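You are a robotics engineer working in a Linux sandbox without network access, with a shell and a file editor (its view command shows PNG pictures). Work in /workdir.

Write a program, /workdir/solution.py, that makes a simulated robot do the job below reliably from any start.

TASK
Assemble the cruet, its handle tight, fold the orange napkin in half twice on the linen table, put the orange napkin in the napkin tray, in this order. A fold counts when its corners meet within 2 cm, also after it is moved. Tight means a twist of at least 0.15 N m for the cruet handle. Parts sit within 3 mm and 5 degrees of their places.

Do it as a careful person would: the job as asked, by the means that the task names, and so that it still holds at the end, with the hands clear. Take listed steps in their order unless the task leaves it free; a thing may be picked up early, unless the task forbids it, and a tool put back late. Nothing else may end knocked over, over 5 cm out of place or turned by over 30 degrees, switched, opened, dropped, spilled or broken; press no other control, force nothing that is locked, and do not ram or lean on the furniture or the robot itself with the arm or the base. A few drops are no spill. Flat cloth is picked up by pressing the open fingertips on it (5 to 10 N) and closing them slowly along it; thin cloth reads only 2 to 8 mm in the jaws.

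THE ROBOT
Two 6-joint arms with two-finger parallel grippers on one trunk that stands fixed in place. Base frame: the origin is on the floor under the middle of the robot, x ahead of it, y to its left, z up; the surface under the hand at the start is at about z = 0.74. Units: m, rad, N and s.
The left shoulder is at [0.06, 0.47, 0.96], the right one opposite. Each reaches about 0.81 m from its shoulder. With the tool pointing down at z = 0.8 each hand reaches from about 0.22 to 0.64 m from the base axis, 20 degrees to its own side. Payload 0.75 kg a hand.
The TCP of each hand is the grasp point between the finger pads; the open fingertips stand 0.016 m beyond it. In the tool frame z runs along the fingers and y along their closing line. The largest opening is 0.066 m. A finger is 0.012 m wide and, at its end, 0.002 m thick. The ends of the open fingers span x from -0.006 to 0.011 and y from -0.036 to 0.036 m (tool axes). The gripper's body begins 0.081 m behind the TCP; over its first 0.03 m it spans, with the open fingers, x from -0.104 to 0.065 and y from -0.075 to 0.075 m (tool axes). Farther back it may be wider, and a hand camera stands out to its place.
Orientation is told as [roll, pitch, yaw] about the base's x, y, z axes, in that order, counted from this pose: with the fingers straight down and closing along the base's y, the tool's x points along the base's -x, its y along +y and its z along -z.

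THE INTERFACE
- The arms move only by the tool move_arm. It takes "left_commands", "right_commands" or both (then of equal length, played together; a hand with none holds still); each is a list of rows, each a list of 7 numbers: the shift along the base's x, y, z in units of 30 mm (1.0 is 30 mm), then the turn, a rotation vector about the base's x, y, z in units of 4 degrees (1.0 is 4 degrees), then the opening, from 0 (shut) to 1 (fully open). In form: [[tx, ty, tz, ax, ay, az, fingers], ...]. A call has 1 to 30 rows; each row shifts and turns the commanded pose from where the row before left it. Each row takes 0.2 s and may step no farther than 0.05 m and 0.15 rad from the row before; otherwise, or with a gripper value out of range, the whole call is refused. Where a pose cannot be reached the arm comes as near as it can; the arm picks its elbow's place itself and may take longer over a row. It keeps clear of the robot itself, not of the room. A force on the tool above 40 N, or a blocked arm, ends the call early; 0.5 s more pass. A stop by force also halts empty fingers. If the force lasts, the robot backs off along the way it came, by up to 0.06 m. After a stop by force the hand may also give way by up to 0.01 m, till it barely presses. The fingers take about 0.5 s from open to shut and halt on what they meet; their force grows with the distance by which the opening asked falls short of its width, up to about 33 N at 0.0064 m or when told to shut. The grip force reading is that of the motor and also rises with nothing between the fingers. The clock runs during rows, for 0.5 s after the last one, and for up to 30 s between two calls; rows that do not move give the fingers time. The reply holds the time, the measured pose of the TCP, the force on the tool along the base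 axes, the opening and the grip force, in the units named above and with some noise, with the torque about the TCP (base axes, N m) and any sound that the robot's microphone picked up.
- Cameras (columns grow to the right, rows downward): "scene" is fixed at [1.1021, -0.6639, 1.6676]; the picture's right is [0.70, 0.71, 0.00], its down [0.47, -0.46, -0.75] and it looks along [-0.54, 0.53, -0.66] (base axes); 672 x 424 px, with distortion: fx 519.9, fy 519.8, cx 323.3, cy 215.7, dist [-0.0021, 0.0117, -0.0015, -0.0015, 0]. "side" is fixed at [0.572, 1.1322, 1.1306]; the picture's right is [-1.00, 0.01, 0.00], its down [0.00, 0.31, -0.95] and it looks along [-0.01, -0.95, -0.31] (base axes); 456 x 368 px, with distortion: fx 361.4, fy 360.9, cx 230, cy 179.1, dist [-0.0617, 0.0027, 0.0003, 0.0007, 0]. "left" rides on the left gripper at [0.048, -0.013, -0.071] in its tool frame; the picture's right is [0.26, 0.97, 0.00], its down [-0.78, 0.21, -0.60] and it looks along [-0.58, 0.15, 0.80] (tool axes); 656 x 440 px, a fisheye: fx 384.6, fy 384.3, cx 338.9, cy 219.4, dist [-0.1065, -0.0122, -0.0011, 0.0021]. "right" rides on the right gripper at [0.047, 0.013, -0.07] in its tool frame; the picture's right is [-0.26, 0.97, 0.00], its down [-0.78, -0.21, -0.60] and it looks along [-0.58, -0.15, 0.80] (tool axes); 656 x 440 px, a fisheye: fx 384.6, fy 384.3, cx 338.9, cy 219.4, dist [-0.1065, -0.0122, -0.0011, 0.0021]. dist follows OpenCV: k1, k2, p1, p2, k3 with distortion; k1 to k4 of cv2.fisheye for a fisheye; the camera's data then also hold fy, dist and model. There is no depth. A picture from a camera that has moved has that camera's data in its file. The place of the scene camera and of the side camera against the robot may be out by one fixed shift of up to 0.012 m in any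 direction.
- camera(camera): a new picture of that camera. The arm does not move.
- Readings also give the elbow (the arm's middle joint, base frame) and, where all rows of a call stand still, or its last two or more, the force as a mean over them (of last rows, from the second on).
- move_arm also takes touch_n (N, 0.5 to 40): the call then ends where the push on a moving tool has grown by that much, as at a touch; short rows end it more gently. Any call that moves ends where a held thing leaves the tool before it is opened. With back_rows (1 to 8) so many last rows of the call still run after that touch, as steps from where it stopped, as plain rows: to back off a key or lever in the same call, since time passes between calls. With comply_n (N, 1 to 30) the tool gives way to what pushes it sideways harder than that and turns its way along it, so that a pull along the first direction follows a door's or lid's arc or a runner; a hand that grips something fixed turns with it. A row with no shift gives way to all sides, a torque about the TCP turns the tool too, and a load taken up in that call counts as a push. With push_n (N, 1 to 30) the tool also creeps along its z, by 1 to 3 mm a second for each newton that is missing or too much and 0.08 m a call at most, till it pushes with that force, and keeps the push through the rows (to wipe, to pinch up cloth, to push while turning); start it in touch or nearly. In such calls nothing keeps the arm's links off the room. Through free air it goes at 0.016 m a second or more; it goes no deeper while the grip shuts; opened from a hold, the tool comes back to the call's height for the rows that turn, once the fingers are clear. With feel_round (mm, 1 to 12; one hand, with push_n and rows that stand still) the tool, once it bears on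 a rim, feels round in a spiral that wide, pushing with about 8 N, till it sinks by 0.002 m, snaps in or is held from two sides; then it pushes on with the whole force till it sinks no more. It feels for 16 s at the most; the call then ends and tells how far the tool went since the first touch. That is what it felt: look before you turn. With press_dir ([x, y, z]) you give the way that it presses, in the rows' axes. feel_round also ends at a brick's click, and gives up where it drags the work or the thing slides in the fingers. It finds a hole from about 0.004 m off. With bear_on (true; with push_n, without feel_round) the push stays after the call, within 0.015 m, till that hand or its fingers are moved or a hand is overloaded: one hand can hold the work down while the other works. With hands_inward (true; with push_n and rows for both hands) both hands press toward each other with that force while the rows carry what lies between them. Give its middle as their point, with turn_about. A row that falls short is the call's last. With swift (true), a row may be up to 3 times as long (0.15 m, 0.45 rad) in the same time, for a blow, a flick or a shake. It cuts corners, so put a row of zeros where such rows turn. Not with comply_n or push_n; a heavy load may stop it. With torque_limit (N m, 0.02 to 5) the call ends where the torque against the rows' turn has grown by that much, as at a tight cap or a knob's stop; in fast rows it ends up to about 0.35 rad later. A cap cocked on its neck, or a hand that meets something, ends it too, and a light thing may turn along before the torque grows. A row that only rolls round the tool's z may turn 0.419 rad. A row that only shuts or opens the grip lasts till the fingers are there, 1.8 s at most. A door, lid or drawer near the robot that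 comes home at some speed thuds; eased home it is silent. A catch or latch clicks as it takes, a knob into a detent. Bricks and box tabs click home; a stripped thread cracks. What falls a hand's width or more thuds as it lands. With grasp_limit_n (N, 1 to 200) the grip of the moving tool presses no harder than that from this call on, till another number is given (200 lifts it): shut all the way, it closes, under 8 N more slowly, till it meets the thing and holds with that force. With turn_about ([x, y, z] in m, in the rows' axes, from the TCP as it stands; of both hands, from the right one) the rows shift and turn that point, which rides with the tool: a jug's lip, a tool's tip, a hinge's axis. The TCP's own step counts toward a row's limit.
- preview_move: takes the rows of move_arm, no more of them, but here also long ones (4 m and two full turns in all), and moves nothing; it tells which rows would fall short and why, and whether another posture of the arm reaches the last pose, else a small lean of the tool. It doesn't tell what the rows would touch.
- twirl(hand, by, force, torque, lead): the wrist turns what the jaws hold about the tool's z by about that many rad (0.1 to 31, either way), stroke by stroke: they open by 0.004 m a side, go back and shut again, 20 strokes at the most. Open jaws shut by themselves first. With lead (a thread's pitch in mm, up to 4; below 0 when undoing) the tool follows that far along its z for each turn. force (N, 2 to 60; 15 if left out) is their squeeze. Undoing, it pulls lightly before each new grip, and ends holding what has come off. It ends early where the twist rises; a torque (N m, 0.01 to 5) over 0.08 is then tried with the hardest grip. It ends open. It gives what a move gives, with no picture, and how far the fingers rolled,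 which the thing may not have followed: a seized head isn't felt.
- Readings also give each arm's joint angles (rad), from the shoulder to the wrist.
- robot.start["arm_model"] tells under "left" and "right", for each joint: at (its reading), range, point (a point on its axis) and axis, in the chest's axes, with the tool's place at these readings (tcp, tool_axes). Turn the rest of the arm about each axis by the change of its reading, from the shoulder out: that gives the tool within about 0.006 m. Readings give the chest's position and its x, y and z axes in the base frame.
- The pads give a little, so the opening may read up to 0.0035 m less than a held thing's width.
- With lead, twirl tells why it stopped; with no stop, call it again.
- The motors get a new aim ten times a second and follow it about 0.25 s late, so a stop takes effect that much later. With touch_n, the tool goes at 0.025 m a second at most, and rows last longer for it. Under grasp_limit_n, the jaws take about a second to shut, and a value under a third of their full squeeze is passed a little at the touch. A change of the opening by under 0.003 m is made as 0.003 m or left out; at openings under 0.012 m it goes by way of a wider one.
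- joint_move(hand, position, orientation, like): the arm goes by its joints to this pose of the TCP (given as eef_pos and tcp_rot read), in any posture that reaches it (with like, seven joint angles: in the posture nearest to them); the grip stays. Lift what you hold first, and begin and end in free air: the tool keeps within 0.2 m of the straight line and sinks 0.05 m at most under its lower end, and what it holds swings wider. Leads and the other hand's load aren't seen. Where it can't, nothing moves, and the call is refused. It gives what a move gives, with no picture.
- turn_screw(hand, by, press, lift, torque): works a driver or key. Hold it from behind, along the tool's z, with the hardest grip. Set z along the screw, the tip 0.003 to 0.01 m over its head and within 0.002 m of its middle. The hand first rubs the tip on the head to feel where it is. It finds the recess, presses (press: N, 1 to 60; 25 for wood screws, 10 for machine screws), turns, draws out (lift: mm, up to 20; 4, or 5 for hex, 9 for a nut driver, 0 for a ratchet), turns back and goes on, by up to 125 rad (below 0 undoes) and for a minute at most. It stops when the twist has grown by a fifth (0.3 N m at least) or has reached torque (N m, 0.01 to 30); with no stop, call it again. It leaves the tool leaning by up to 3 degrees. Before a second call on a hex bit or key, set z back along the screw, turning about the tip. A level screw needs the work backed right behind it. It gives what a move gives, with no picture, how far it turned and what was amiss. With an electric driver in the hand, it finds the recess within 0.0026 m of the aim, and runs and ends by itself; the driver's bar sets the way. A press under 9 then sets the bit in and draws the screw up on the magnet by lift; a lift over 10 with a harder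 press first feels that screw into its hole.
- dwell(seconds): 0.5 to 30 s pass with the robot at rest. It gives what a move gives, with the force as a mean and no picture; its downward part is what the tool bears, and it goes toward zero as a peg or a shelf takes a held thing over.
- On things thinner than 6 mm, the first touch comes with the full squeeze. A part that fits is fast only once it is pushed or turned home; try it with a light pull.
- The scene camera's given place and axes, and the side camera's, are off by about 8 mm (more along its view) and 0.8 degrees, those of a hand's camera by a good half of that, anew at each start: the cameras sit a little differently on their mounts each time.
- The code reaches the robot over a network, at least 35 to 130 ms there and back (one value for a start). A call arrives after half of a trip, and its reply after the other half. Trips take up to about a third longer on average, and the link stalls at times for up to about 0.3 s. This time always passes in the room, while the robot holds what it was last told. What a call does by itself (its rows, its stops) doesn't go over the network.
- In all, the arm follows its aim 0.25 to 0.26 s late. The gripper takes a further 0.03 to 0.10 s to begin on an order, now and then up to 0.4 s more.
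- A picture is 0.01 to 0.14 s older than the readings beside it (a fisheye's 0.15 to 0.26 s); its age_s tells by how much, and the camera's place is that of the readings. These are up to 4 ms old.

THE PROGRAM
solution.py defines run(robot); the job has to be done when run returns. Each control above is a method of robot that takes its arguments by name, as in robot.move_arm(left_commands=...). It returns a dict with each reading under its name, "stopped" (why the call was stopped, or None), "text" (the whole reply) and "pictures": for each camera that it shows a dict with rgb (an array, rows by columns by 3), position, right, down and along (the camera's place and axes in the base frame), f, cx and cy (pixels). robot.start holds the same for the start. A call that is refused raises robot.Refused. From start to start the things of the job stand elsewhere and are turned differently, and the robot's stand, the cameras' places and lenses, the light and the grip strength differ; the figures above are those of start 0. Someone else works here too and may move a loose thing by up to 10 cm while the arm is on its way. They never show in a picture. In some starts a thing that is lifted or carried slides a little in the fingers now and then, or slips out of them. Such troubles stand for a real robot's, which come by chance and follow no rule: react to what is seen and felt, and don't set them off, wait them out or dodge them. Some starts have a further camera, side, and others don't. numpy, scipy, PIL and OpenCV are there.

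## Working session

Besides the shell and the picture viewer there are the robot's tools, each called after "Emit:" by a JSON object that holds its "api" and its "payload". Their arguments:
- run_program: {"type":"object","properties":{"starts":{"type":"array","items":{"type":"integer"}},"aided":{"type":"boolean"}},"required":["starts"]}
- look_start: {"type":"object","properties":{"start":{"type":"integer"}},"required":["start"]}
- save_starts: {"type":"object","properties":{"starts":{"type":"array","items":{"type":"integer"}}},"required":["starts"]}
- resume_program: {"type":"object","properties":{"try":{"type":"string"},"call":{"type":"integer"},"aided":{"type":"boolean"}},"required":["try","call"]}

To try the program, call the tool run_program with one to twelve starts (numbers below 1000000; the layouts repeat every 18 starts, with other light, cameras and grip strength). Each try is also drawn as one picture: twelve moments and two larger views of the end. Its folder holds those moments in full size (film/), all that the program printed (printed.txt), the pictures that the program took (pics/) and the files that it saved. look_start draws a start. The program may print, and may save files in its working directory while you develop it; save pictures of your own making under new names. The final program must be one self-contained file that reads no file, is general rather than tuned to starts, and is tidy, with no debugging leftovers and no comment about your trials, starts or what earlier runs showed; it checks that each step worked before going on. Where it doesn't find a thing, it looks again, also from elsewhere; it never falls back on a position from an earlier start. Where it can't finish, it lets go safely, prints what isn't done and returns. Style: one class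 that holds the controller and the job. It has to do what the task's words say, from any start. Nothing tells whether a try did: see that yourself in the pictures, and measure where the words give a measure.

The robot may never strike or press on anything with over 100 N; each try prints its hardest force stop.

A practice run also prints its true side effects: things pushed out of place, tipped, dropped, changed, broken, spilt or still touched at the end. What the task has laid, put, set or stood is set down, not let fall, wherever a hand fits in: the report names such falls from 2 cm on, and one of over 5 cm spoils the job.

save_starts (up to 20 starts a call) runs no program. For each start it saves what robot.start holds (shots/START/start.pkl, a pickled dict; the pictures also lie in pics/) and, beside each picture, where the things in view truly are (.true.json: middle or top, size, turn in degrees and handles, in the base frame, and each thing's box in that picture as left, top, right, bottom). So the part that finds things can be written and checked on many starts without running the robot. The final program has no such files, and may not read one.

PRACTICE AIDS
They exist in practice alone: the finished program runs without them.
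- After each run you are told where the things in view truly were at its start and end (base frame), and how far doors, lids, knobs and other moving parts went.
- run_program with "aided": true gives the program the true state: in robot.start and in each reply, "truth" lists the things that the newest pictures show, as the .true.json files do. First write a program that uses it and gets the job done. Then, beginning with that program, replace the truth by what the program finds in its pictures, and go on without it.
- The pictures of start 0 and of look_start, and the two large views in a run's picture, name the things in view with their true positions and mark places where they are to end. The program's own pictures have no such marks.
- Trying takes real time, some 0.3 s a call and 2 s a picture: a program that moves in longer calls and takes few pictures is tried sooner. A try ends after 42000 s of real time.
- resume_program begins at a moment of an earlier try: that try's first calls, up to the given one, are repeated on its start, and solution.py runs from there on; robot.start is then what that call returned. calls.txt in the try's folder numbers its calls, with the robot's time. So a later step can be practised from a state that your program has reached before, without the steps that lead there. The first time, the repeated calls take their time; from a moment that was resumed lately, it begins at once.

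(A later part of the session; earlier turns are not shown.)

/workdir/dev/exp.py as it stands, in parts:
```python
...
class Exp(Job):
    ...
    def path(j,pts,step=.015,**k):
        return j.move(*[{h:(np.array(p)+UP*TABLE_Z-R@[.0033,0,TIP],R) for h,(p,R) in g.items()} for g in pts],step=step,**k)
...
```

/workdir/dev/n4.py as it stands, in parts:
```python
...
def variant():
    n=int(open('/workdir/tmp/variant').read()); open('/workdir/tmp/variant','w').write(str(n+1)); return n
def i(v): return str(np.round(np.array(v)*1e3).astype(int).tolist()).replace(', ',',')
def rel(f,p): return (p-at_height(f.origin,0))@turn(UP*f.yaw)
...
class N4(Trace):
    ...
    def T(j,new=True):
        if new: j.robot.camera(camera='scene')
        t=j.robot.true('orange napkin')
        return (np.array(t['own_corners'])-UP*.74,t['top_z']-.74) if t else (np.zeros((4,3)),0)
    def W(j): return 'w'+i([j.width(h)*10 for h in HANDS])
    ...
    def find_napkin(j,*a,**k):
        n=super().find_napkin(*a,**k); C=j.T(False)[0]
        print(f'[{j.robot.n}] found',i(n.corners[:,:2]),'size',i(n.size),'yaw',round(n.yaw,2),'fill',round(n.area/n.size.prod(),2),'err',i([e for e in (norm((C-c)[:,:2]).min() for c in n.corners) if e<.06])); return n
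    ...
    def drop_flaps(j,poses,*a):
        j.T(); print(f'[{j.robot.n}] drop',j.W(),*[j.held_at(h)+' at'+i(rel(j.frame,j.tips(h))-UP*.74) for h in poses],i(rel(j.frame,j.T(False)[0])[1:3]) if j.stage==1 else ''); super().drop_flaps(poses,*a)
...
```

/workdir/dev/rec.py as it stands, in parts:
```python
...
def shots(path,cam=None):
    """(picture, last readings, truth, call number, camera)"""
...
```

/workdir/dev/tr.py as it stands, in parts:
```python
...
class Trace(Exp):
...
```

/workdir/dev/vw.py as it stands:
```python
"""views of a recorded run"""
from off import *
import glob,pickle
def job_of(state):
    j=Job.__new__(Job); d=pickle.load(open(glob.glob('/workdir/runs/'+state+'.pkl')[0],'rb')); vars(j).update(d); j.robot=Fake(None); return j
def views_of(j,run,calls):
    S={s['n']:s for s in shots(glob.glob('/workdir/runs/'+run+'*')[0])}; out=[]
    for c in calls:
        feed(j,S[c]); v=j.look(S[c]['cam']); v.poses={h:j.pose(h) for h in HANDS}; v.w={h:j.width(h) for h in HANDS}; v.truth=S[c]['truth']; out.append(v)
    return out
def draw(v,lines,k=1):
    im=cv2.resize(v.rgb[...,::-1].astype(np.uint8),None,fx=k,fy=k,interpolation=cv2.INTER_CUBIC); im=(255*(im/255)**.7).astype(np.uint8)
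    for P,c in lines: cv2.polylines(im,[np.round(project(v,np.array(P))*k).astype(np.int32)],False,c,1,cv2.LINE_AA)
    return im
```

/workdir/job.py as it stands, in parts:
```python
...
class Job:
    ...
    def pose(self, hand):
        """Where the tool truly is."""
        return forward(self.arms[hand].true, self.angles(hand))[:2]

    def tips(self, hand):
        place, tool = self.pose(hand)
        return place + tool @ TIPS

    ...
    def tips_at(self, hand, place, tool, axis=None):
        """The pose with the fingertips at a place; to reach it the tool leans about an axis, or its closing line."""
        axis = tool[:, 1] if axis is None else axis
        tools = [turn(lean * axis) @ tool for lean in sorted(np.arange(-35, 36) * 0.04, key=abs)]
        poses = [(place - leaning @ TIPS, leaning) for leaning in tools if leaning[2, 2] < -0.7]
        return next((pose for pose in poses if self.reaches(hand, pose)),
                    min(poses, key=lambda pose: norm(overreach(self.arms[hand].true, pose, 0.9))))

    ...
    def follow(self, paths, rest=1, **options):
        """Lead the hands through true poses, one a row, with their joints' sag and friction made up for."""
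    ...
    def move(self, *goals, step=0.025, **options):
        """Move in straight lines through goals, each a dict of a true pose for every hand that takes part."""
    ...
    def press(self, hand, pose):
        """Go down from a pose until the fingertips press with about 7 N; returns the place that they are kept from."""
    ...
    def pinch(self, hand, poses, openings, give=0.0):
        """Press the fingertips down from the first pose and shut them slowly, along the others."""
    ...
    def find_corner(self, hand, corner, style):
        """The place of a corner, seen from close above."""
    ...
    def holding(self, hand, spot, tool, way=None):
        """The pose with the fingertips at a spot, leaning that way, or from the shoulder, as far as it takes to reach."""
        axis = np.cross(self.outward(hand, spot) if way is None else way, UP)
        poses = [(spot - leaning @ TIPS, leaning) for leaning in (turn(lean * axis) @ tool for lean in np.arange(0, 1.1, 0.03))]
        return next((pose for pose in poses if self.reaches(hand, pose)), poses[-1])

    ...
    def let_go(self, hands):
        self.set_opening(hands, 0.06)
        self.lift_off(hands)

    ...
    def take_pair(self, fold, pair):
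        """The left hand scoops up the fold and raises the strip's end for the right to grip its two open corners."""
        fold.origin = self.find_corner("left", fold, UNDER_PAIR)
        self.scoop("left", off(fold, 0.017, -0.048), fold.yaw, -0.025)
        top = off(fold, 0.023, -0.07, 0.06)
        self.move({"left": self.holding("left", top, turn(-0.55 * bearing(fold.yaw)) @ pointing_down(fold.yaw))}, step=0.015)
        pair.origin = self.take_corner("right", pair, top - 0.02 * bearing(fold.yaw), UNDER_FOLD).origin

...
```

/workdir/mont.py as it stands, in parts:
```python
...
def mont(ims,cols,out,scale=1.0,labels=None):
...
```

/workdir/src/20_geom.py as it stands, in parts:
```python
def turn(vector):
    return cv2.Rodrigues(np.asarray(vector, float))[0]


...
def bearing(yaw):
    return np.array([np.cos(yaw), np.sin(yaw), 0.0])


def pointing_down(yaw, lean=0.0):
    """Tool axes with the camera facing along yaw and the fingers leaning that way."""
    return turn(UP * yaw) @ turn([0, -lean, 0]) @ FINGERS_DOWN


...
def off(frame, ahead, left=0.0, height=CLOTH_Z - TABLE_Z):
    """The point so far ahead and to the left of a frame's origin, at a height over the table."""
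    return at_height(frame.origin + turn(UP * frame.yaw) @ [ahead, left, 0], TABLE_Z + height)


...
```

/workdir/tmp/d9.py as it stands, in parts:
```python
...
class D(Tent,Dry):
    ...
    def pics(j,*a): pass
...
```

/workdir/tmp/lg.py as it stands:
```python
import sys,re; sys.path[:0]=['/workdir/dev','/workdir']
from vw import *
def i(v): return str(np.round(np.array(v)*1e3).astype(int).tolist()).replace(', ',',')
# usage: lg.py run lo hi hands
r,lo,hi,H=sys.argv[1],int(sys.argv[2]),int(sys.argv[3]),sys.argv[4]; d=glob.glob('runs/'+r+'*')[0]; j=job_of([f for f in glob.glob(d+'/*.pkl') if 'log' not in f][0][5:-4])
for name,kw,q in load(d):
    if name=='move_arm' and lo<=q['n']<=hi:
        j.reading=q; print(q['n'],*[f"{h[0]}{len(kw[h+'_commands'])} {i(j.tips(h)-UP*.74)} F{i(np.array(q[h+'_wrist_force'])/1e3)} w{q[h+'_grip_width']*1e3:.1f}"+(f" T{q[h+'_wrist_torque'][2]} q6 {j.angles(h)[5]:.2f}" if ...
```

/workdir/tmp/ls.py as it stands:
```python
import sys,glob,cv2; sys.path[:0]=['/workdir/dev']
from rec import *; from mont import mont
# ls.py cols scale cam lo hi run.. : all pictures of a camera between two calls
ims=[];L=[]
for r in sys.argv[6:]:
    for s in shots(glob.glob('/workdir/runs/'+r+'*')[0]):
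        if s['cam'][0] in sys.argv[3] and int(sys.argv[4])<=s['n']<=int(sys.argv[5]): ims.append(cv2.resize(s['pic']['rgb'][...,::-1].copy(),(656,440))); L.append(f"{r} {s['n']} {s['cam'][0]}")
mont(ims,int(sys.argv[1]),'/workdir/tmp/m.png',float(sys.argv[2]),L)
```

View /workdir/tmp/m.png

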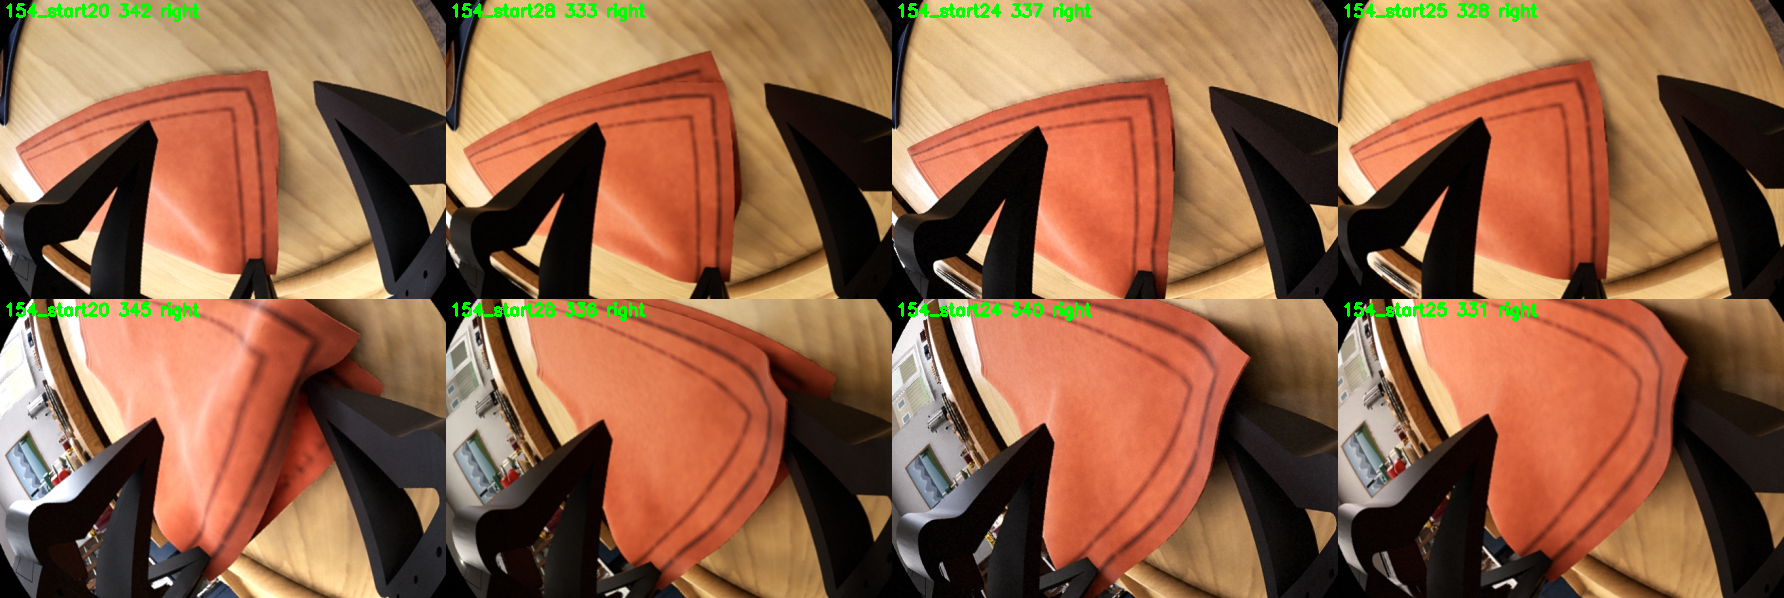

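```bash
cd /workdir && sed -n '/^def pitched/,/^$/p;/^def upper_side/,/^$/p' src/20_geom.py; echo 0 > tmp/variant; cat > solution.py <<'E'
import sys; sys.path[:0]=['/workdir/dev']
from n4 import *
V=[dict(t=(-.015,.025),roll=.8,gap=.01),dict(t=(-.04,-.04),roll=.8,gap=.01),dict(t=(-.04,0),roll=.8,gap=.01)]
class X(N4):
    def scoop(self, hand, spot, yaw, slope):
        openings = np.linspace(0.062, 0, 9)
        poses = [self.tips_at(hand, off(Record(origin=spot, yaw=yaw), 0, opening / 2, 0.01), turn(-tilt * bearing(yaw)) @ pointing_down(yaw))
                 for opening, tilt in zip(openings, np.linspace(*self.v['t'], 9))]
        self.pinch(hand, poses, openings, 0.003 * bearing(yaw - np.pi / 2)); self.pics('left')
    def slip_under(j,*a):
        j.pics('left'); super().slip_under(*a); j.pics('left')
def run(robot):
    j=X(robot,STATE); j.stage=1; j.v=v=V[variant()]; print(v)
    job.UNDER_FOLD.rolls=(v['roll'],0); job.UNDER_FOLD.gap=v['gap']
    strip = j.find_napkin(HALVED)
    fold, pair = [Record(origin=corner, yaw=strip.yaw) for corner in strip.corners[:2]]
    j.take_pair(fold, pair)
STATE='154_start28/fold1'
E
cat > tmp/e.sh <<'E'
#!/bin/bash
cd /workdir; for d in $(ls -d runs/* | tail -${1:-1}); do echo "== $d"; grep -v "SAVED\|found\|unmoved\|!!" $d/out.txt | sed "s/ hand out of reach, approached as far as the arm can/ OOR/" | cut -c1-${2:-150}; tail -2 $d/printed.txt 2>/dev/null | cut -c1-200; done
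E
chmod +x tmp/e.sh; grep -n "SAVED fold1" runs/154_start2[08]/out.txt
```

```text
def pitched(hand, yaw, pitch, lean=0.0, spin=0.0):
    """Tool axes that close along yaw, with the fingers pitched that way and leaning toward the other hand.

def upper_side(tool):
    """The way from the lower finger to the upper one."""
    return tool[:, 1] * np.sign(tool[2, 1])

runs/154_start20/out.txt:104:SAVED fold1 call 316
runs/154_start28/out.txt:103:SAVED fold1 call 306
```

Emit:
{"api": "resume_program", "payload": {"try": "154_start28", "call": 306, "aided": true}}

```text
start 28: the program ran to its end; ended at 582 s after 40 calls; force stops 0; side effects: dinner napkin is still touched; picture: runs/158_start28/film.png
truly, at the start (base frame, m): salt pot middle [0.355, -0.272, 0.775], turned -90.0 degrees; pepper pot middle [0.355, -0.342, 0.775], turned -90.0 degrees; oregano pot middle [0.433, -0.45, 0.775], turned -90.0 degrees; mustard pot middle [0.352, -0.418, 0.775], turned -90.0 degrees; cruet column middle [0.5, -0.45, 0.771], turned -90.0 degrees; cruet handle middle [0.55, -0.42, 0.764], turned -90.0 degrees; orange napkin middle [0.39, -0.033, 0.741], its own corners [[0.222, 0.154, 0.741], [0.206, -0.201, 0.741], [0.557, -0.216, 0.741], [0.573, 0.13, 0.741]], 98% lying open; linen table top [0.545, -0.02, 0.74], turned -90.0 degrees; napkin tray top [0.445, 0.32, 0.745], turned -90.0 degrees; cruet tray middle [0.445, -0.36, 0.746], turned -90.0 degrees; cruet stand middle [0.489, -0.324, 0.783], turned -90.0 degrees; napkin tray middle [0.445, 0.32, 0.755], turned -90.0 degrees
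truly, at the end (base frame, m): salt pot middle [0.523, -0.352, 0.787], turned -149.0 degrees; pepper pot middle [0.522, -0.286, 0.787], turned -110.0 degrees; oregano pot middle [0.456, -0.287, 0.787], turned -104.0 degrees; mustard pot middle [0.458, -0.353, 0.787], turned -65.0 degrees; cruet column middle [0.49, -0.32, 0.783], turned -97.0 degrees; cruet handle middle [0.49, -0.32, 0.831], turned -55.0 degrees; orange napkin middle [0.505, -0.066, 0.748], its own corners [[0.321, -0.034, 0.757], [0.611, -0.224, 0.742], [0.612, -0.23, 0.741], [0.309, -0.058, 0.741]], 47% lying open; linen table top [0.545, -0.02, 0.74], turned -90.0 degrees; napkin tray top [0.445, 0.32, 0.745], turned -90.0 degrees; napkin tray middle [0.445, 0.32, 0.755], turned -90.0 degrees; cruet stand middle [0.49, -0.32, 0.783], turned -89.0 degrees; cruet tray middle [0.447, -0.359, 0.746], turned -90.0 degrees
```

Emit:
{"api": "resume_program", "payload": {"try": "154_start28", "call": 306, "aided": true}}

```text
start 28: the program crashed; ended at 549 s after 18 calls; force stops 0; side effects: dinner napkin is still touched; picture: runs/159_start28/film.png
truly, at the start (base frame, m): salt pot middle [0.355, -0.272, 0.775], turned -90.0 degrees; pepper pot middle [0.355, -0.342, 0.775], turned -90.0 degrees; oregano pot middle [0.433, -0.45, 0.775], turned -90.0 degrees; mustard pot middle [0.352, -0.418, 0.775], turned -90.0 degrees; cruet column middle [0.5, -0.45, 0.771], turned -90.0 degrees; cruet handle middle [0.55, -0.42, 0.764], turned -90.0 degrees; orange napkin middle [0.39, -0.033, 0.741], its own corners [[0.222, 0.154, 0.741], [0.206, -0.201, 0.741], [0.557, -0.216, 0.741], [0.573, 0.13, 0.741]], 98% lying open; linen table top [0.545, -0.02, 0.74], turned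 -90.0 degrees; napkin tray top [0.445, 0.32, 0.745], turned -90.0 degrees; cruet tray middle [0.445, -0.36, 0.746], turned -90.0 degrees; cruet stand middle [0.489, -0.324, 0.783], turned -90.0 degrees; napkin tray middle [0.445, 0.32, 0.755], turned -90.0 degrees
truly, at the end (base frame, m): salt pot middle [0.523, -0.352, 0.787], turned -149.0 degrees; pepper pot middle [0.522, -0.286, 0.787], turned -110.0 degrees; oregano pot middle [0.456, -0.287, 0.787], turned -104.0 degrees; mustard pot middle [0.458, -0.353, 0.787], turned -65.0 degrees; cruet column middle [0.49, -0.32, 0.783], turned -97.0 degrees; cruet handle middle [0.49, -0.32, 0.831], turned -55.0 degrees; orange napkin middle [0.512, -0.063, 0.741], its own corners [[0.321, -0.036, 0.742], [0.614, -0.23, 0.742], [0.611, -0.234, 0.741], [0.319, -0.035, 0.741]], 51% lying open; linen table top [0.545, -0.02, 0.74], turned -90.0 degrees; napkin tray top [0.445, 0.32, 0.745], turned -90.0 degrees; napkin tray middle [0.445, 0.32, 0.755], turned -90.0 degrees; cruet tray middle [0.447, -0.359, 0.746], turned -90.0 degrees; cruet stand middle [0.49, -0.32, 0.783], turned -89.0 degrees
Traceback (most recent call last):
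  File "solution.py", line 17, in run
    j.take_pair(fold, pair)
    ~~~~~~~~~~~^^^^^^^^^^^^
  File "/workdir/job.py", line 1497, in take_pair
    self.scoop("left", off(fold, 0.017, -0.048), fold.yaw, -0.025)
    ~~~~~~~~~~^^^^^^^^^^^^^^^^^^^^^^^^^^^^^^^^^^^^^^^^^^^^^^^^^^^^
  File "solution.py", line 9, in scoop
    self.pinch(hand, poses, openings, 0.003 * bearing(yaw - np.pi / 2)); self.pics('left')
    ~~~~~~~~~~^^^^^^^^^^^^^^^^^^^^^^^^^^^^^^^^^^^^^^^^^^^^^^^^^^^^^^^^^
  File "/workdir/job.py", line 1290, in pinch
    self.check_hold([hand])
    ~~~~~~~~~~~~~~~^^^^^^^^
  File "/workdir/job.py", line 1385, in check_hold
    raise Missed("the napkin is not in the fingers")
job.Missed: the napkin is not in the fingers
```

```bash
cd /workdir && tmp/e.sh 2
```

```text
== runs/158_start28
{'t': (-0.015, 0.025), 'roll': 0.8, 'gap': 0.01}
[314] fit 1.11 moved [2,3] 50 true
[322] shut w[19,399] l 
[327] fit 1.10 moved [-7,-16] 75 true 0[-1,19] 3[2,-5]
[332] margin 25 moved 0 tip [21,22,7] 0[28,5,2] 3[3,-8,1]
[334] shut w[19,0] r 
[338] fit 1.10 moved [0,-2] 100 true 0[3,17] 3[3,-6]
[343] margin 24 moved 0 tip [21,22,7] 0[18,7,19] 3[4,-6,1]
[345] shut w[19,15] r 0[-18,11,-17]
== runs/159_start28
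{'t': (-0.04, -0.04), 'roll': 0.8, 'gap': 0.01}
[314] fit 1.11 moved [2,3] 25 true
[323] shut w[0,399] l 
    raise Missed("the napkin is not in the fingers")
job.Missed: the napkin is not in the fingers
```

```bash
cd /workdir && rm -f tmp/m.png; python3 tmp/ls.py 4 0.68 lr 314 333 158; python3 tmp/lg.py 159 317 323 l | cut -c1-170
```

```text
Traceback (most recent call last):
  File "/workdir/tmp/lg.py", line 5, in <module>
    r,lo,hi,H=sys.argv[1],int(sys.argv[2]),int(sys.argv[3]),sys.argv[4]; d=glob.glob('runs/'+r+'*')[0]; j=job_of([f for f in glob.glob(d+'/*.pkl') if 'log' not in f][0][5:-4])
                                                                                                                 ~~~~~~~~~~~~~~~~~~~~~~~~~~~~~~~~~~~~~~~~~~~~~~~~~~~~^^^
IndexError: list index out of range
```

View /workdir/tmp/m.png

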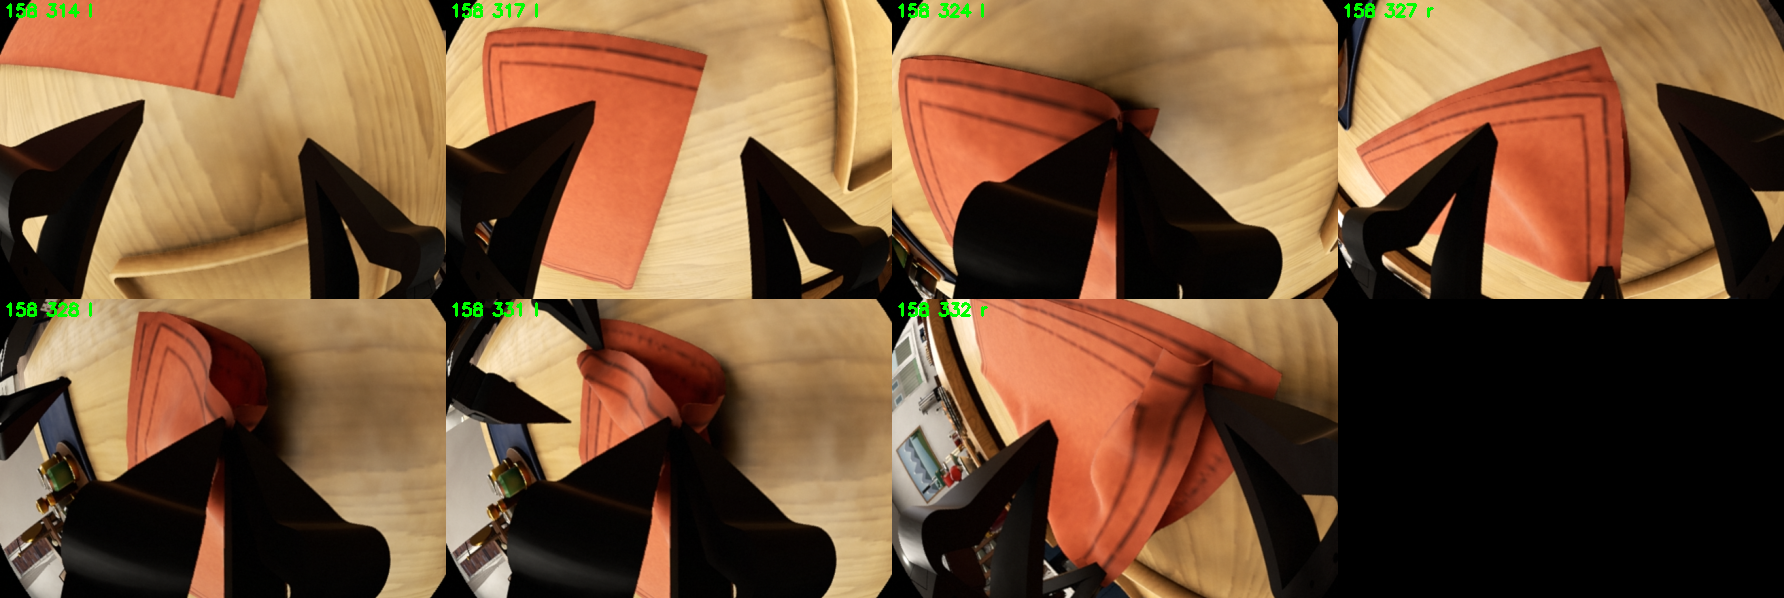

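```bash
cd /workdir && echo 0 > tmp/variant; cat > solution.py <<'E'
import sys; sys.path[:0]=['/workdir/dev']
from n4 import *
V=[dict(t=(.03,.03)),dict(t=(.09,.09)),dict(t=(-.015,.025))]
class X(N4):
    def scoop(self, hand, spot, yaw, slope):
        openings = np.linspace(0.062, 0, 9)
        poses = [self.tips_at(hand, off(Record(origin=spot, yaw=yaw), 0, opening / 2, 0.01), turn(-tilt * bearing(yaw)) @ pointing_down(yaw))
                 for opening, tilt in zip(openings, np.linspace(*self.v['t'], 9))]
        self.pinch(hand, poses, openings, 0.003 * bearing(yaw - np.pi / 2))
    def shut(j,h,poses,op):
        j.taken[h]=poses[-1]
        for a,b in ((0,3),(3,5),(5,7),(7,9)):
            j.follow({h:poses[a:b]},rest=2 if b<9 else 5,openings=op[a:b]); j.pics('left'); t=j.pose(h)[1]
            print(j.robot.n,j.W(),i(rel(j.frame,j.tips(h))-UP*.74),round(t[2,1],3),j.reading['left_wrist_force'][2],i(rel(j.frame,j.T(False)[0])[[0,3]]))
    def take_corner(j,*a):
        j.pics('left'); print(i(rel(j.frame,j.T(False)[0])[[0,3]])); raise Missed
def run(robot):
    j=X(robot,STATE); j.stage=1; j.v=v=V[variant()]; print(v)
    strip = j.find_napkin(HALVED)
    fold, pair = [Record(origin=corner, yaw=strip.yaw) for corner in strip.corners[:2]]
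    try: j.take_pair(fold, pair)
    except Missed: pass
STATE='154_start28/fold1'
E
cat > tmp/cr.py <<'E'
import sys,glob,cv2; sys.path[:0]=['/workdir/dev']
from rec import *; from mont import mont
# cr.py n scale cam x0,y0,x1,y1 run.. : crops of the last n pictures of a camera
ims=[];L=[]; n=int(sys.argv[1]); x0,y0,x1,y1=map(int,sys.argv[4].split(','))
for r in sys.argv[5:]:
    for s in [s for s in shots(glob.glob('/workdir/runs/'+r+'*')[0]) if s['cam'][0] in sys.argv[3]][-n:]:
        ims.append(s['pic']['rgb'][y0:y1,x0:x1,::-1].copy()); L.append(f"{r} {s['n']}")
mont(ims,n,'/workdir/tmp/m.png',float(sys.argv[2]),L)
E
```

```text
(no output)
```

Emit:
{"api": "resume_program", "payload": {"try": "154_start28", "call": 306, "aided": true}}

```text
start 28: the program ran to its end; ended at 555 s after 26 calls; force stops 0; side effects: dinner napkin is still touched; picture: runs/160_start28/film.png
truly, at the start (base frame, m): salt pot middle [0.355, -0.272, 0.775], turned -90.0 degrees; pepper pot middle [0.355, -0.342, 0.775], turned -90.0 degrees; oregano pot middle [0.433, -0.45, 0.775], turned -90.0 degrees; mustard pot middle [0.352, -0.418, 0.775], turned -90.0 degrees; cruet column middle [0.5, -0.45, 0.771], turned -90.0 degrees; cruet handle middle [0.55, -0.42, 0.764], turned -90.0 degrees; orange napkin middle [0.39, -0.033, 0.741], its own corners [[0.222, 0.154, 0.741], [0.206, -0.201, 0.741], [0.557, -0.216, 0.741], [0.573, 0.13, 0.741]], 98% lying open; linen table top [0.545, -0.02, 0.74], turned -90.0 degrees; napkin tray top [0.445, 0.32, 0.745], turned -90.0 degrees; cruet tray middle [0.445, -0.36, 0.746], turned -90.0 degrees; cruet stand middle [0.489, -0.324, 0.783], turned -90.0 degrees; napkin tray middle [0.445, 0.32, 0.755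], turned -90.0 degrees
truly, at the end (base frame, m): salt pot middle [0.523, -0.352, 0.787], turned -149.0 degrees; pepper pot middle [0.522, -0.286, 0.787], turned -110.0 degrees; oregano pot middle [0.456, -0.287, 0.787], turned -104.0 degrees; mustard pot middle [0.458, -0.353, 0.787], turned -65.0 degrees; cruet column middle [0.49, -0.32, 0.783], turned -97.0 degrees; cruet handle middle [0.49, -0.32, 0.831], turned -55.0 degrees; orange napkin middle [0.505, -0.068, 0.749], its own corners [[0.314, -0.044, 0.742], [0.617, -0.225, 0.742], [0.614, -0.23, 0.741], [0.311, -0.05, 0.741]], 46% lying open; linen table top [0.545, -0.02, 0.74], turned -90.0 degrees; napkin tray top [0.445, 0.32, 0.745], turned -90.0 degrees; napkin tray middle [0.445, 0.32, 0.755], turned -90.0 degrees; cruet tray middle [0.447, -0.359, 0.746], turned -90.0 degrees; cruet stand middle [0.49, -0.32, 0.783], turned -89.0 degrees
```

Emit:
{"api": "resume_program", "payload": {"try": "154_start28", "call": 306, "aided": true}}

```text
start 28: the program ran to its end; ended at 556 s after 26 calls; force stops 0; side effects: dinner napkin is still touched; picture: runs/161_start28/film.png
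truly, at the start (base frame, m): salt pot middle [0.355, -0.272, 0.775], turned -90.0 degrees; pepper pot middle [0.355, -0.342, 0.775], turned -90.0 degrees; oregano pot middle [0.433, -0.45, 0.775], turned -90.0 degrees; mustard pot middle [0.352, -0.418, 0.775], turned -90.0 degrees; cruet column middle [0.5, -0.45, 0.771], turned -90.0 degrees; cruet handle middle [0.55, -0.42, 0.764], turned -90.0 degrees; orange napkin middle [0.39, -0.033, 0.741], its own corners [[0.222, 0.154, 0.741], [0.206, -0.201, 0.741], [0.557, -0.216, 0.741], [0.573, 0.13, 0.741]], 98% lying open; linen table top [0.545, -0.02, 0.74], turned -90.0 degrees; napkin tray top [0.445, 0.32, 0.745], turned -90.0 degrees; cruet tray middle [0.445, -0.36, 0.746], turned -90.0 degrees; cruet stand middle [0.489, -0.324, 0.783], turned -90.0 degrees; napkin tray middle [0.445, 0.32, 0.755], turned -90.0 degrees
truly, at the end (base frame, m): salt pot middle [0.523, -0.352, 0.787], turned -149.0 degrees; pepper pot middle [0.522, -0.286, 0.787], turned -110.0 degrees; oregano pot middle [0.456, -0.287, 0.787], turned -104.0 degrees; mustard pot middle [0.458, -0.353, 0.787], turned -65.0 degrees; cruet column middle [0.49, -0.32, 0.783], turned -97.0 degrees; cruet handle middle [0.49, -0.32, 0.831], turned -55.0 degrees; orange napkin middle [0.503, -0.069, 0.748], its own corners [[0.31, -0.048, 0.741], [0.617, -0.224, 0.742], [0.615, -0.228, 0.741], [0.31, -0.056, 0.741]], 46% lying open; linen table top [0.545, -0.02, 0.74], turned -90.0 degrees; napkin tray top [0.445, 0.32, 0.745], turned -90.0 degrees; napkin tray middle [0.445, 0.32, 0.755], turned -90.0 degrees; cruet tray middle [0.447, -0.359, 0.746], turned -90.0 degrees; cruet stand middle [0.49, -0.32, 0.783], turned -89.0 degrees
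```

```bash
cd /workdir && tmp/e.sh 2; rm -f tmp/m.png; python3 tmp/cr.py 5 1 l 170,40,510,300 $(ls runs | tail -2)
```

```text
== runs/160_start28
{'t': (0.03, 0.03)}
[314] fit 1.11 moved [3,4] 25 true
324 w[461,399] [18,-23,-1] -0.026 7.0 [[-7,-172,2],[-10,-172,1]]
326 w[304,399] [17,-33,0] -0.034 6.0 [[-6,-173,2],[-8,-174,1]]
328 w[160,399] [17,-42,0] -0.027 4.8 [[-5,-177,2],[-7,-178,1]]
330 w[82,399] [17,-49,0] -0.033 5.6 [[-5,-182,2],[-7,-184,1]]
[[-7,-186,2],[-6,-192,1]]
== runs/161_start28
{'t': (0.09, 0.09)}
[314] fit 1.12 moved [2,3] 25 true
324 w[467,399] [19,-16,0] -0.087 5.9 [[-4,-176,2],[-7,-176,1]]
326 w[298,399] [18,-28,0] -0.089 5.8 [[-1,-182,1],[-4,-181,1]]
328 w[155,399] [16,-42,-1] -0.089 4.0 [[-5,-184,1],[-3,-189,1]]
330 w[20,399] [17,-47,0] -0.091 4.9 [[-7,-183,1],[-3,-191,1]]
[[-7,-190,1],[-3,-197,1]]
```

View /workdir/tmp/m.png

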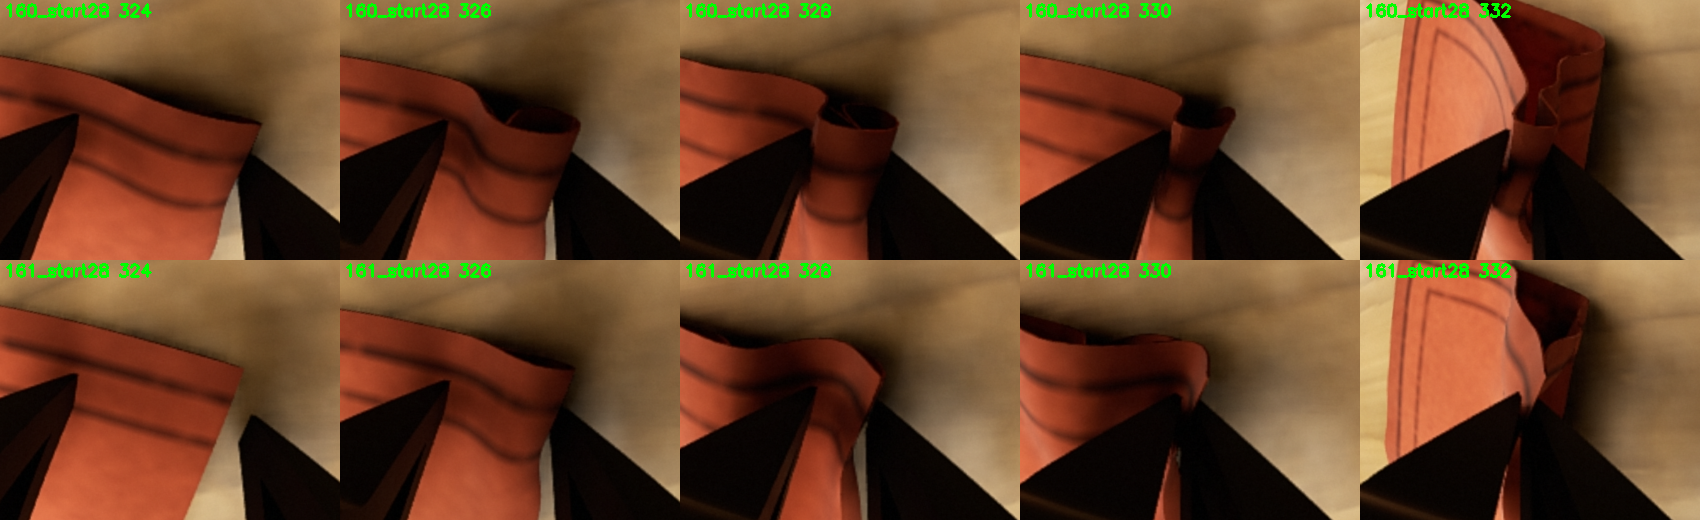

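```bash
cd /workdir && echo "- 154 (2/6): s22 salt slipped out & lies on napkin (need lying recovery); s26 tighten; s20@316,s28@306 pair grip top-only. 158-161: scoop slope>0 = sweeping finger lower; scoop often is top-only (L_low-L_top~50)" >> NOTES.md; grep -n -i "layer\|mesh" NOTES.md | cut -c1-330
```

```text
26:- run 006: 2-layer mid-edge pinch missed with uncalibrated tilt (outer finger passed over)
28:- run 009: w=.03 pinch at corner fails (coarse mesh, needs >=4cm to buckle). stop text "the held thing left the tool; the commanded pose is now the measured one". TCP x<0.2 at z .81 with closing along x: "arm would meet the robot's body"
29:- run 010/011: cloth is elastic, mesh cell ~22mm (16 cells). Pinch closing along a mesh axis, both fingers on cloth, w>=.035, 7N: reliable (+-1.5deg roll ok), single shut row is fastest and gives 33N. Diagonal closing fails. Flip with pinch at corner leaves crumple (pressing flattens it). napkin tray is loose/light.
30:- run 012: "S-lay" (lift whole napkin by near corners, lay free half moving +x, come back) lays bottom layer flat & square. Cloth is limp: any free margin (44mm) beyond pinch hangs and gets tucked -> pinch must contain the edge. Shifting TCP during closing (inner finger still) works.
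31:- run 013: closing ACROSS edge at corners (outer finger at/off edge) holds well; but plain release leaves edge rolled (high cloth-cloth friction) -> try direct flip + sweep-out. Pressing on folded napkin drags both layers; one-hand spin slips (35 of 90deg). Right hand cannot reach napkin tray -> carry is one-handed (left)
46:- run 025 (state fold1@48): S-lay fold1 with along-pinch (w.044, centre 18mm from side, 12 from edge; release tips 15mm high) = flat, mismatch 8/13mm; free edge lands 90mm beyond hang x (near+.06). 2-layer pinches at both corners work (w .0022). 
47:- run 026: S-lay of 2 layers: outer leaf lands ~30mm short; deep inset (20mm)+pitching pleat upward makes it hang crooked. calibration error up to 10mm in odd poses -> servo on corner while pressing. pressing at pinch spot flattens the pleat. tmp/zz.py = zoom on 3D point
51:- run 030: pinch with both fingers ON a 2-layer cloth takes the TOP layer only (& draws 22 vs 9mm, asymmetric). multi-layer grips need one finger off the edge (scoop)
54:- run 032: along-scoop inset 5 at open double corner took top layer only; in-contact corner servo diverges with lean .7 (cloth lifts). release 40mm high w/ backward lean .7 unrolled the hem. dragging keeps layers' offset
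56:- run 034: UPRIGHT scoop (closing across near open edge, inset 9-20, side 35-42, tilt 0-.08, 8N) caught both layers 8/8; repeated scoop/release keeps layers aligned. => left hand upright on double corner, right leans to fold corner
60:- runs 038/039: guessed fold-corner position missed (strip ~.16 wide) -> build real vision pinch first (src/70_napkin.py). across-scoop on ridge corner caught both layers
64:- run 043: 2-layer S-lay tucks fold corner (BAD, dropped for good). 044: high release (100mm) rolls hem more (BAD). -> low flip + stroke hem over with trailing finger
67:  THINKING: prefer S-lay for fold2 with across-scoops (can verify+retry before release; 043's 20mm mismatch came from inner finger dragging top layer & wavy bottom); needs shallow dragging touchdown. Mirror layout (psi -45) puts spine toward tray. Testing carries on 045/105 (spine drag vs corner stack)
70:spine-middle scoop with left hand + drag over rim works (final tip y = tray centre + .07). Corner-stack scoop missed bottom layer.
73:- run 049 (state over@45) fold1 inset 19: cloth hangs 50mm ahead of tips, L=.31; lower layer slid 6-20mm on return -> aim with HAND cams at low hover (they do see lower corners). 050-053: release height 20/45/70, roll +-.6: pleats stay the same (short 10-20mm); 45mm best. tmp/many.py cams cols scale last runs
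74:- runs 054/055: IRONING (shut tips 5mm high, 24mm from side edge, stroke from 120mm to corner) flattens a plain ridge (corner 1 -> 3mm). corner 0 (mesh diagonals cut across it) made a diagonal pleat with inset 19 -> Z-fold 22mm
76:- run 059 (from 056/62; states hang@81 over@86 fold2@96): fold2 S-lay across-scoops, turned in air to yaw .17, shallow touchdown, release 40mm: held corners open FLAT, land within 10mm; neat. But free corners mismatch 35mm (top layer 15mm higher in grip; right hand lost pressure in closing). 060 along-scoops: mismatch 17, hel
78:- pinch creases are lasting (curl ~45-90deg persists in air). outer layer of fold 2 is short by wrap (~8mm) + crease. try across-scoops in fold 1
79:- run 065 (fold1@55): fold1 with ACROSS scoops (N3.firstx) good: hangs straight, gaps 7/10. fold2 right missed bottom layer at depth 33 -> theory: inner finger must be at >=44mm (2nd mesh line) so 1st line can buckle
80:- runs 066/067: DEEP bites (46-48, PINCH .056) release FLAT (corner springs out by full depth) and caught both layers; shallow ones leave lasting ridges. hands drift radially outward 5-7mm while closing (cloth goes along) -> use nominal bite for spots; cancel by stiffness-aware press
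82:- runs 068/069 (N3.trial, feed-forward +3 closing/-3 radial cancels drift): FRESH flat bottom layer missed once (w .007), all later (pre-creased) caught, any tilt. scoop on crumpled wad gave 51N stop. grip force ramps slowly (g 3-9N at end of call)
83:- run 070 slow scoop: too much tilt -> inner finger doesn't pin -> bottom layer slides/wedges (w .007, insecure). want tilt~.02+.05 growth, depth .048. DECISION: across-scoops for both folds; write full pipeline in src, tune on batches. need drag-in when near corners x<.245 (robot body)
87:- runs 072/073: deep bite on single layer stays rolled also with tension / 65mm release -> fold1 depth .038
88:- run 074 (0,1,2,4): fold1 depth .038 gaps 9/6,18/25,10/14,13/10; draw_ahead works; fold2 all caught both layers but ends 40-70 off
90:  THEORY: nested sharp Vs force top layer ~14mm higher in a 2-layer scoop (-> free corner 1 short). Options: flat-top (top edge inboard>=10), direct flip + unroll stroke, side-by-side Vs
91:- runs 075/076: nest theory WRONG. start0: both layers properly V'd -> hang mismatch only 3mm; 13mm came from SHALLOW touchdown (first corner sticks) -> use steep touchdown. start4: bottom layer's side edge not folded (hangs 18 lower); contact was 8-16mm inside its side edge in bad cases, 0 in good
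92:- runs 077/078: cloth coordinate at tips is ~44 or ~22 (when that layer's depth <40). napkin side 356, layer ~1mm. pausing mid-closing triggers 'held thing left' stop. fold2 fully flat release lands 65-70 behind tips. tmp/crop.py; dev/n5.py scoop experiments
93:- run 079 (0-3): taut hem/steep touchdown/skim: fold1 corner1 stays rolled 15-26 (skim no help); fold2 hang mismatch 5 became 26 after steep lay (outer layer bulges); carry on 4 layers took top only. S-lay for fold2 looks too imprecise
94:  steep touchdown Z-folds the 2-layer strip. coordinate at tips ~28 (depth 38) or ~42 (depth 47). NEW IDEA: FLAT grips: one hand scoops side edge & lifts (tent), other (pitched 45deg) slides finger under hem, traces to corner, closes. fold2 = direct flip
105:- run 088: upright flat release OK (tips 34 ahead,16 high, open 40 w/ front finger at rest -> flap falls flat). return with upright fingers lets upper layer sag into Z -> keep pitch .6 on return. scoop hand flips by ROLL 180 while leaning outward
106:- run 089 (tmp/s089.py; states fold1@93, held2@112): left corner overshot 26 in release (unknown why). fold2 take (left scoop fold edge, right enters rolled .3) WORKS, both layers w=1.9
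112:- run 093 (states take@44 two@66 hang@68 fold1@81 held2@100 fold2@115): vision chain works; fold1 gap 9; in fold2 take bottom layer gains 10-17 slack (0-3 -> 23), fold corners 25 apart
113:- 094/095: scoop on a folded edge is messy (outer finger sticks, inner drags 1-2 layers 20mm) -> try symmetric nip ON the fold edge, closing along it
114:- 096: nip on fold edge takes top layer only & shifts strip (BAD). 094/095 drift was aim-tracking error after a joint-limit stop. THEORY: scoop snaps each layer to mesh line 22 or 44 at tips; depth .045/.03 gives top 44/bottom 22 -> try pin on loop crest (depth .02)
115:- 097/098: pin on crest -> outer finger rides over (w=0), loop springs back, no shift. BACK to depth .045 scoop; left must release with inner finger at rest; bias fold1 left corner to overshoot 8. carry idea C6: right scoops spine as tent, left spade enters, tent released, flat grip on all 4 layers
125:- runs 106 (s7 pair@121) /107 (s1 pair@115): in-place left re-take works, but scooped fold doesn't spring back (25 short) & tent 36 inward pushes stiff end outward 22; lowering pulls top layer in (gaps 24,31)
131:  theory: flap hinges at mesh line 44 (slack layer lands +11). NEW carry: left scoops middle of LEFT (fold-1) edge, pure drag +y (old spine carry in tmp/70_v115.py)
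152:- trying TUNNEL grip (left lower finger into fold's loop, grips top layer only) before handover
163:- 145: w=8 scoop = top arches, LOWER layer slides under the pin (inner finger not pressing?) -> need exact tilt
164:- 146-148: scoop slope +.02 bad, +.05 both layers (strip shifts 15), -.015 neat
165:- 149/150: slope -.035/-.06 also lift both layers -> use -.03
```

```bash
cd /workdir
echo 0 > tmp/variant; cat > dev/x1.py <<'E'
from n4 import *
class X(N4):
    def rep(j,l):
        j.pics('left'); print(j.robot.n,l,j.W(),i(rel(j.F,j.tips('left'))-UP*.74),*[i(c) for c in rel(j.F,j.T(False)[0])[[0,3]]])
    def start(j):
        j.stage=1; strip = j.find_napkin(HALVED)
        j.F, j.P = [Record(origin=corner, yaw=strip.yaw) for corner in strip.corners[:2]]
        j.F.origin=j.find_corner('left',j.F,UNDER_PAIR); print(*[i(c) for c in rel(j.F,j.T(False)[0])[[0,3]]])
    def check_unmoved(j,h): pass
    def check_hold(j,h): pass
    def shut(j,*a): Trace.shut(j,*a)
    def sc(self, spot, yaw, t0,t1,w=.062,n=9):
        hand='left'; openings = np.linspace(w, 0, n)
        poses = [self.tips_at(hand, off(Record(origin=spot, yaw=yaw), 0, opening / 2, 0.01), turn(-tilt * bearing(yaw)) @ pointing_down(yaw))
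                 for opening, tilt in zip(openings, np.linspace(t0,t1, n))]
        self.pinch(hand, poses, openings, 0.003 * bearing(yaw - np.pi / 2))
    def up(j,l,a=.02,s=-.07,h=.05,lean=.55):
        f=j.F; j.down=j.pose('left'); j.move({"left": j.holding("left", off(f,a,s,h), turn(-lean * bearing(f.yaw)) @ j.down[1])}, step=0.015); j.rep(l)
    def back(j):
        f=j.F; poses = {"left": j.holding("left", off(f, 0.015, -0.055, 0.03), j.pose("left")[1])}
        j.move(poses,step=.01); Trace.drop_flaps(j,poses, bearing(f.yaw + np.pi / 2), 0.05)
    def flick(j,path,tilt=.12,w=.05,a=.017):
        f=j.F; h='left'; tool=turn(-tilt*bearing(f.yaw))@pointing_down(f.yaw); y=tool[:,1]
        P=lambda s,z,w=w:j.tips_at(h,off(f,a,-s/1e3,z/1e3+.008)-w/2*y,tool)
        j.arms[h].opening=w; j.move({h:P(-10,40)}); j.move({h:P(-10,5)},step=.02)
        p0=P(-10,0); j.press(h,p0); dz=j.tips(h)[2]-(p0[0]+tool@TIPS)[2]
        Q=lambda *a:(P(*a)[0]+dz*UP,tool)
        for leg in path: j.move(*[{h:Q(*p)} for p in leg],step=.005); j.rep(str(leg[-1]))
        op=np.linspace(w,0,7); j.shut(h,[Q(*path[-1][-1],o) for o in op],op)
E
cat > solution.py <<'E'
import sys; sys.path[:0]=['/workdir/dev']
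from x1 import *
def run(robot):
    j=X(robot,'154_start28/fold1'); v=variant(); j.start(); f=j.F
    if v==0:
        j.flick([[(-8,-1),(4,-1)],[(10,9)],[(18,16),(26,19)],[(29,12),(30,3)]]); j.up('flick',s=-.04)
    if v==1:
        for d,t in ((.056,.015),(.056,.015),(.056,.015),(.056,-.02),(.056,.04)):
            j.sc(off(f,.017,-d),f.yaw,t,t,.066); j.up((d,t)); j.back()
    if v==2:
        for s,t in ((.045,.03),)*5:
            j.sc(off(f,.047,-s),f.yaw+np.pi/2,t,t+.04); j.up((s,t),.045,-s-.02); j.move({'left':(j.down[0]+.02*UP,j.down[1])}); j.let_go(['left'])
    j.move({'left':j.holding('left',off(f,.02,-.07,.08),pointing_down(f.yaw))}); j.rep('end')
E
```

```text
(no output)
```

Emit:
{"api": "resume_program", "payload": {"try": "154_start28", "call": 306, "aided": true}}

```text
start 28: the program ran to its end; ended at 560 s after 27 calls; force stops 0; side effects: dinner napkin is still touched; picture: runs/162_start28/film.png
truly, at the start (base frame, m): salt pot middle [0.355, -0.272, 0.775], turned -90.0 degrees; pepper pot middle [0.355, -0.342, 0.775], turned -90.0 degrees; oregano pot middle [0.433, -0.45, 0.775], turned -90.0 degrees; mustard pot middle [0.352, -0.418, 0.775], turned -90.0 degrees; cruet column middle [0.5, -0.45, 0.771], turned -90.0 degrees; cruet handle middle [0.55, -0.42, 0.764], turned -90.0 degrees; orange napkin middle [0.39, -0.033, 0.741], its own corners [[0.222, 0.154, 0.741], [0.206, -0.201, 0.741], [0.557, -0.216, 0.741], [0.573, 0.13, 0.741]], 98% lying open; linen table top [0.545, -0.02, 0.74], turned -90.0 degrees; napkin tray top [0.445, 0.32, 0.745], turned -90.0 degrees; cruet tray middle [0.445, -0.36, 0.746], turned -90.0 degrees; cruet stand middle [0.489, -0.324, 0.783], turned -90.0 degrees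; napkin tray middle [0.445, 0.32, 0.755], turned -90.0 degrees
truly, at the end (base frame, m): salt pot middle [0.523, -0.352, 0.787], turned -149.0 degrees; pepper pot middle [0.522, -0.286, 0.787], turned -110.0 degrees; oregano pot middle [0.456, -0.287, 0.787], turned -104.0 degrees; mustard pot middle [0.458, -0.353, 0.787], turned -65.0 degrees; cruet column middle [0.49, -0.32, 0.783], turned -97.0 degrees; cruet handle middle [0.49, -0.32, 0.831], turned -55.0 degrees; orange napkin middle [0.504, -0.066, 0.753], its own corners [[0.315, -0.027, 0.741], [0.611, -0.223, 0.742], [0.61, -0.228, 0.741], [0.312, -0.041, 0.741]], 42% lying open; linen table top [0.545, -0.02, 0.74], turned -90.0 degrees; napkin tray top [0.445, 0.32, 0.745], turned -90.0 degrees; napkin tray middle [0.445, 0.32, 0.755], turned -90.0 degrees; cruet tray middle [0.447, -0.359, 0.746], turned -90.0 degrees; cruet stand middle [0.49, -0.32, 0.783], turned -89.0 degrees
```

Emit:
{"api": "resume_program", "payload": {"try": "154_start28", "call": 306, "aided": true}}

```text
start 28: the program ran to its end; ended at 644 s after 70 calls; force stops 0; side effects: none; picture: runs/163_start28/film.png
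truly, at the start (base frame, m): salt pot middle [0.355, -0.272, 0.775], turned -90.0 degrees; pepper pot middle [0.355, -0.342, 0.775], turned -90.0 degrees; oregano pot middle [0.433, -0.45, 0.775], turned -90.0 degrees; mustard pot middle [0.352, -0.418, 0.775], turned -90.0 degrees; cruet column middle [0.5, -0.45, 0.771], turned -90.0 degrees; cruet handle middle [0.55, -0.42, 0.764], turned -90.0 degrees; orange napkin middle [0.39, -0.033, 0.741], its own corners [[0.222, 0.154, 0.741], [0.206, -0.201, 0.741], [0.557, -0.216, 0.741], [0.573, 0.13, 0.741]], 98% lying open; linen table top [0.545, -0.02, 0.74], turned -90.0 degrees; napkin tray top [0.445, 0.32, 0.745], turned -90.0 degrees; cruet tray middle [0.445, -0.36, 0.746], turned -90.0 degrees; cruet stand middle [0.489, -0.324, 0.783], turned -90.0 degrees; napkin tray middle [0.445, 0.32, 0.755], turned -90.0 degrees
truly, at the end (base frame, m): salt pot middle [0.523, -0.352, 0.787], turned -149.0 degrees; pepper pot middle [0.522, -0.286, 0.787], turned -110.0 degrees; oregano pot middle [0.456, -0.287, 0.787], turned -104.0 degrees; mustard pot middle [0.458, -0.353, 0.787], turned -65.0 degrees; cruet column middle [0.49, -0.32, 0.783], turned -97.0 degrees; cruet handle middle [0.49, -0.32, 0.831], turned -55.0 degrees; orange napkin middle [0.483, -0.045, 0.743], its own corners [[0.291, -0.029, 0.741], [0.604, -0.197, 0.742], [0.603, -0.204, 0.741], [0.292, -0.03, 0.741]], 49% lying open; linen table top [0.545, -0.02, 0.74], turned -90.0 degrees; napkin tray top [0.445, 0.32, 0.745], turned -90.0 degrees; napkin tray middle [0.445, 0.32, 0.755], turned -90.0 degrees; cruet tray middle [0.447, -0.359, 0.746], turned -90.0 degrees; cruet stand middle [0.49, -0.32, 0.783], turned -89.0 degrees
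```

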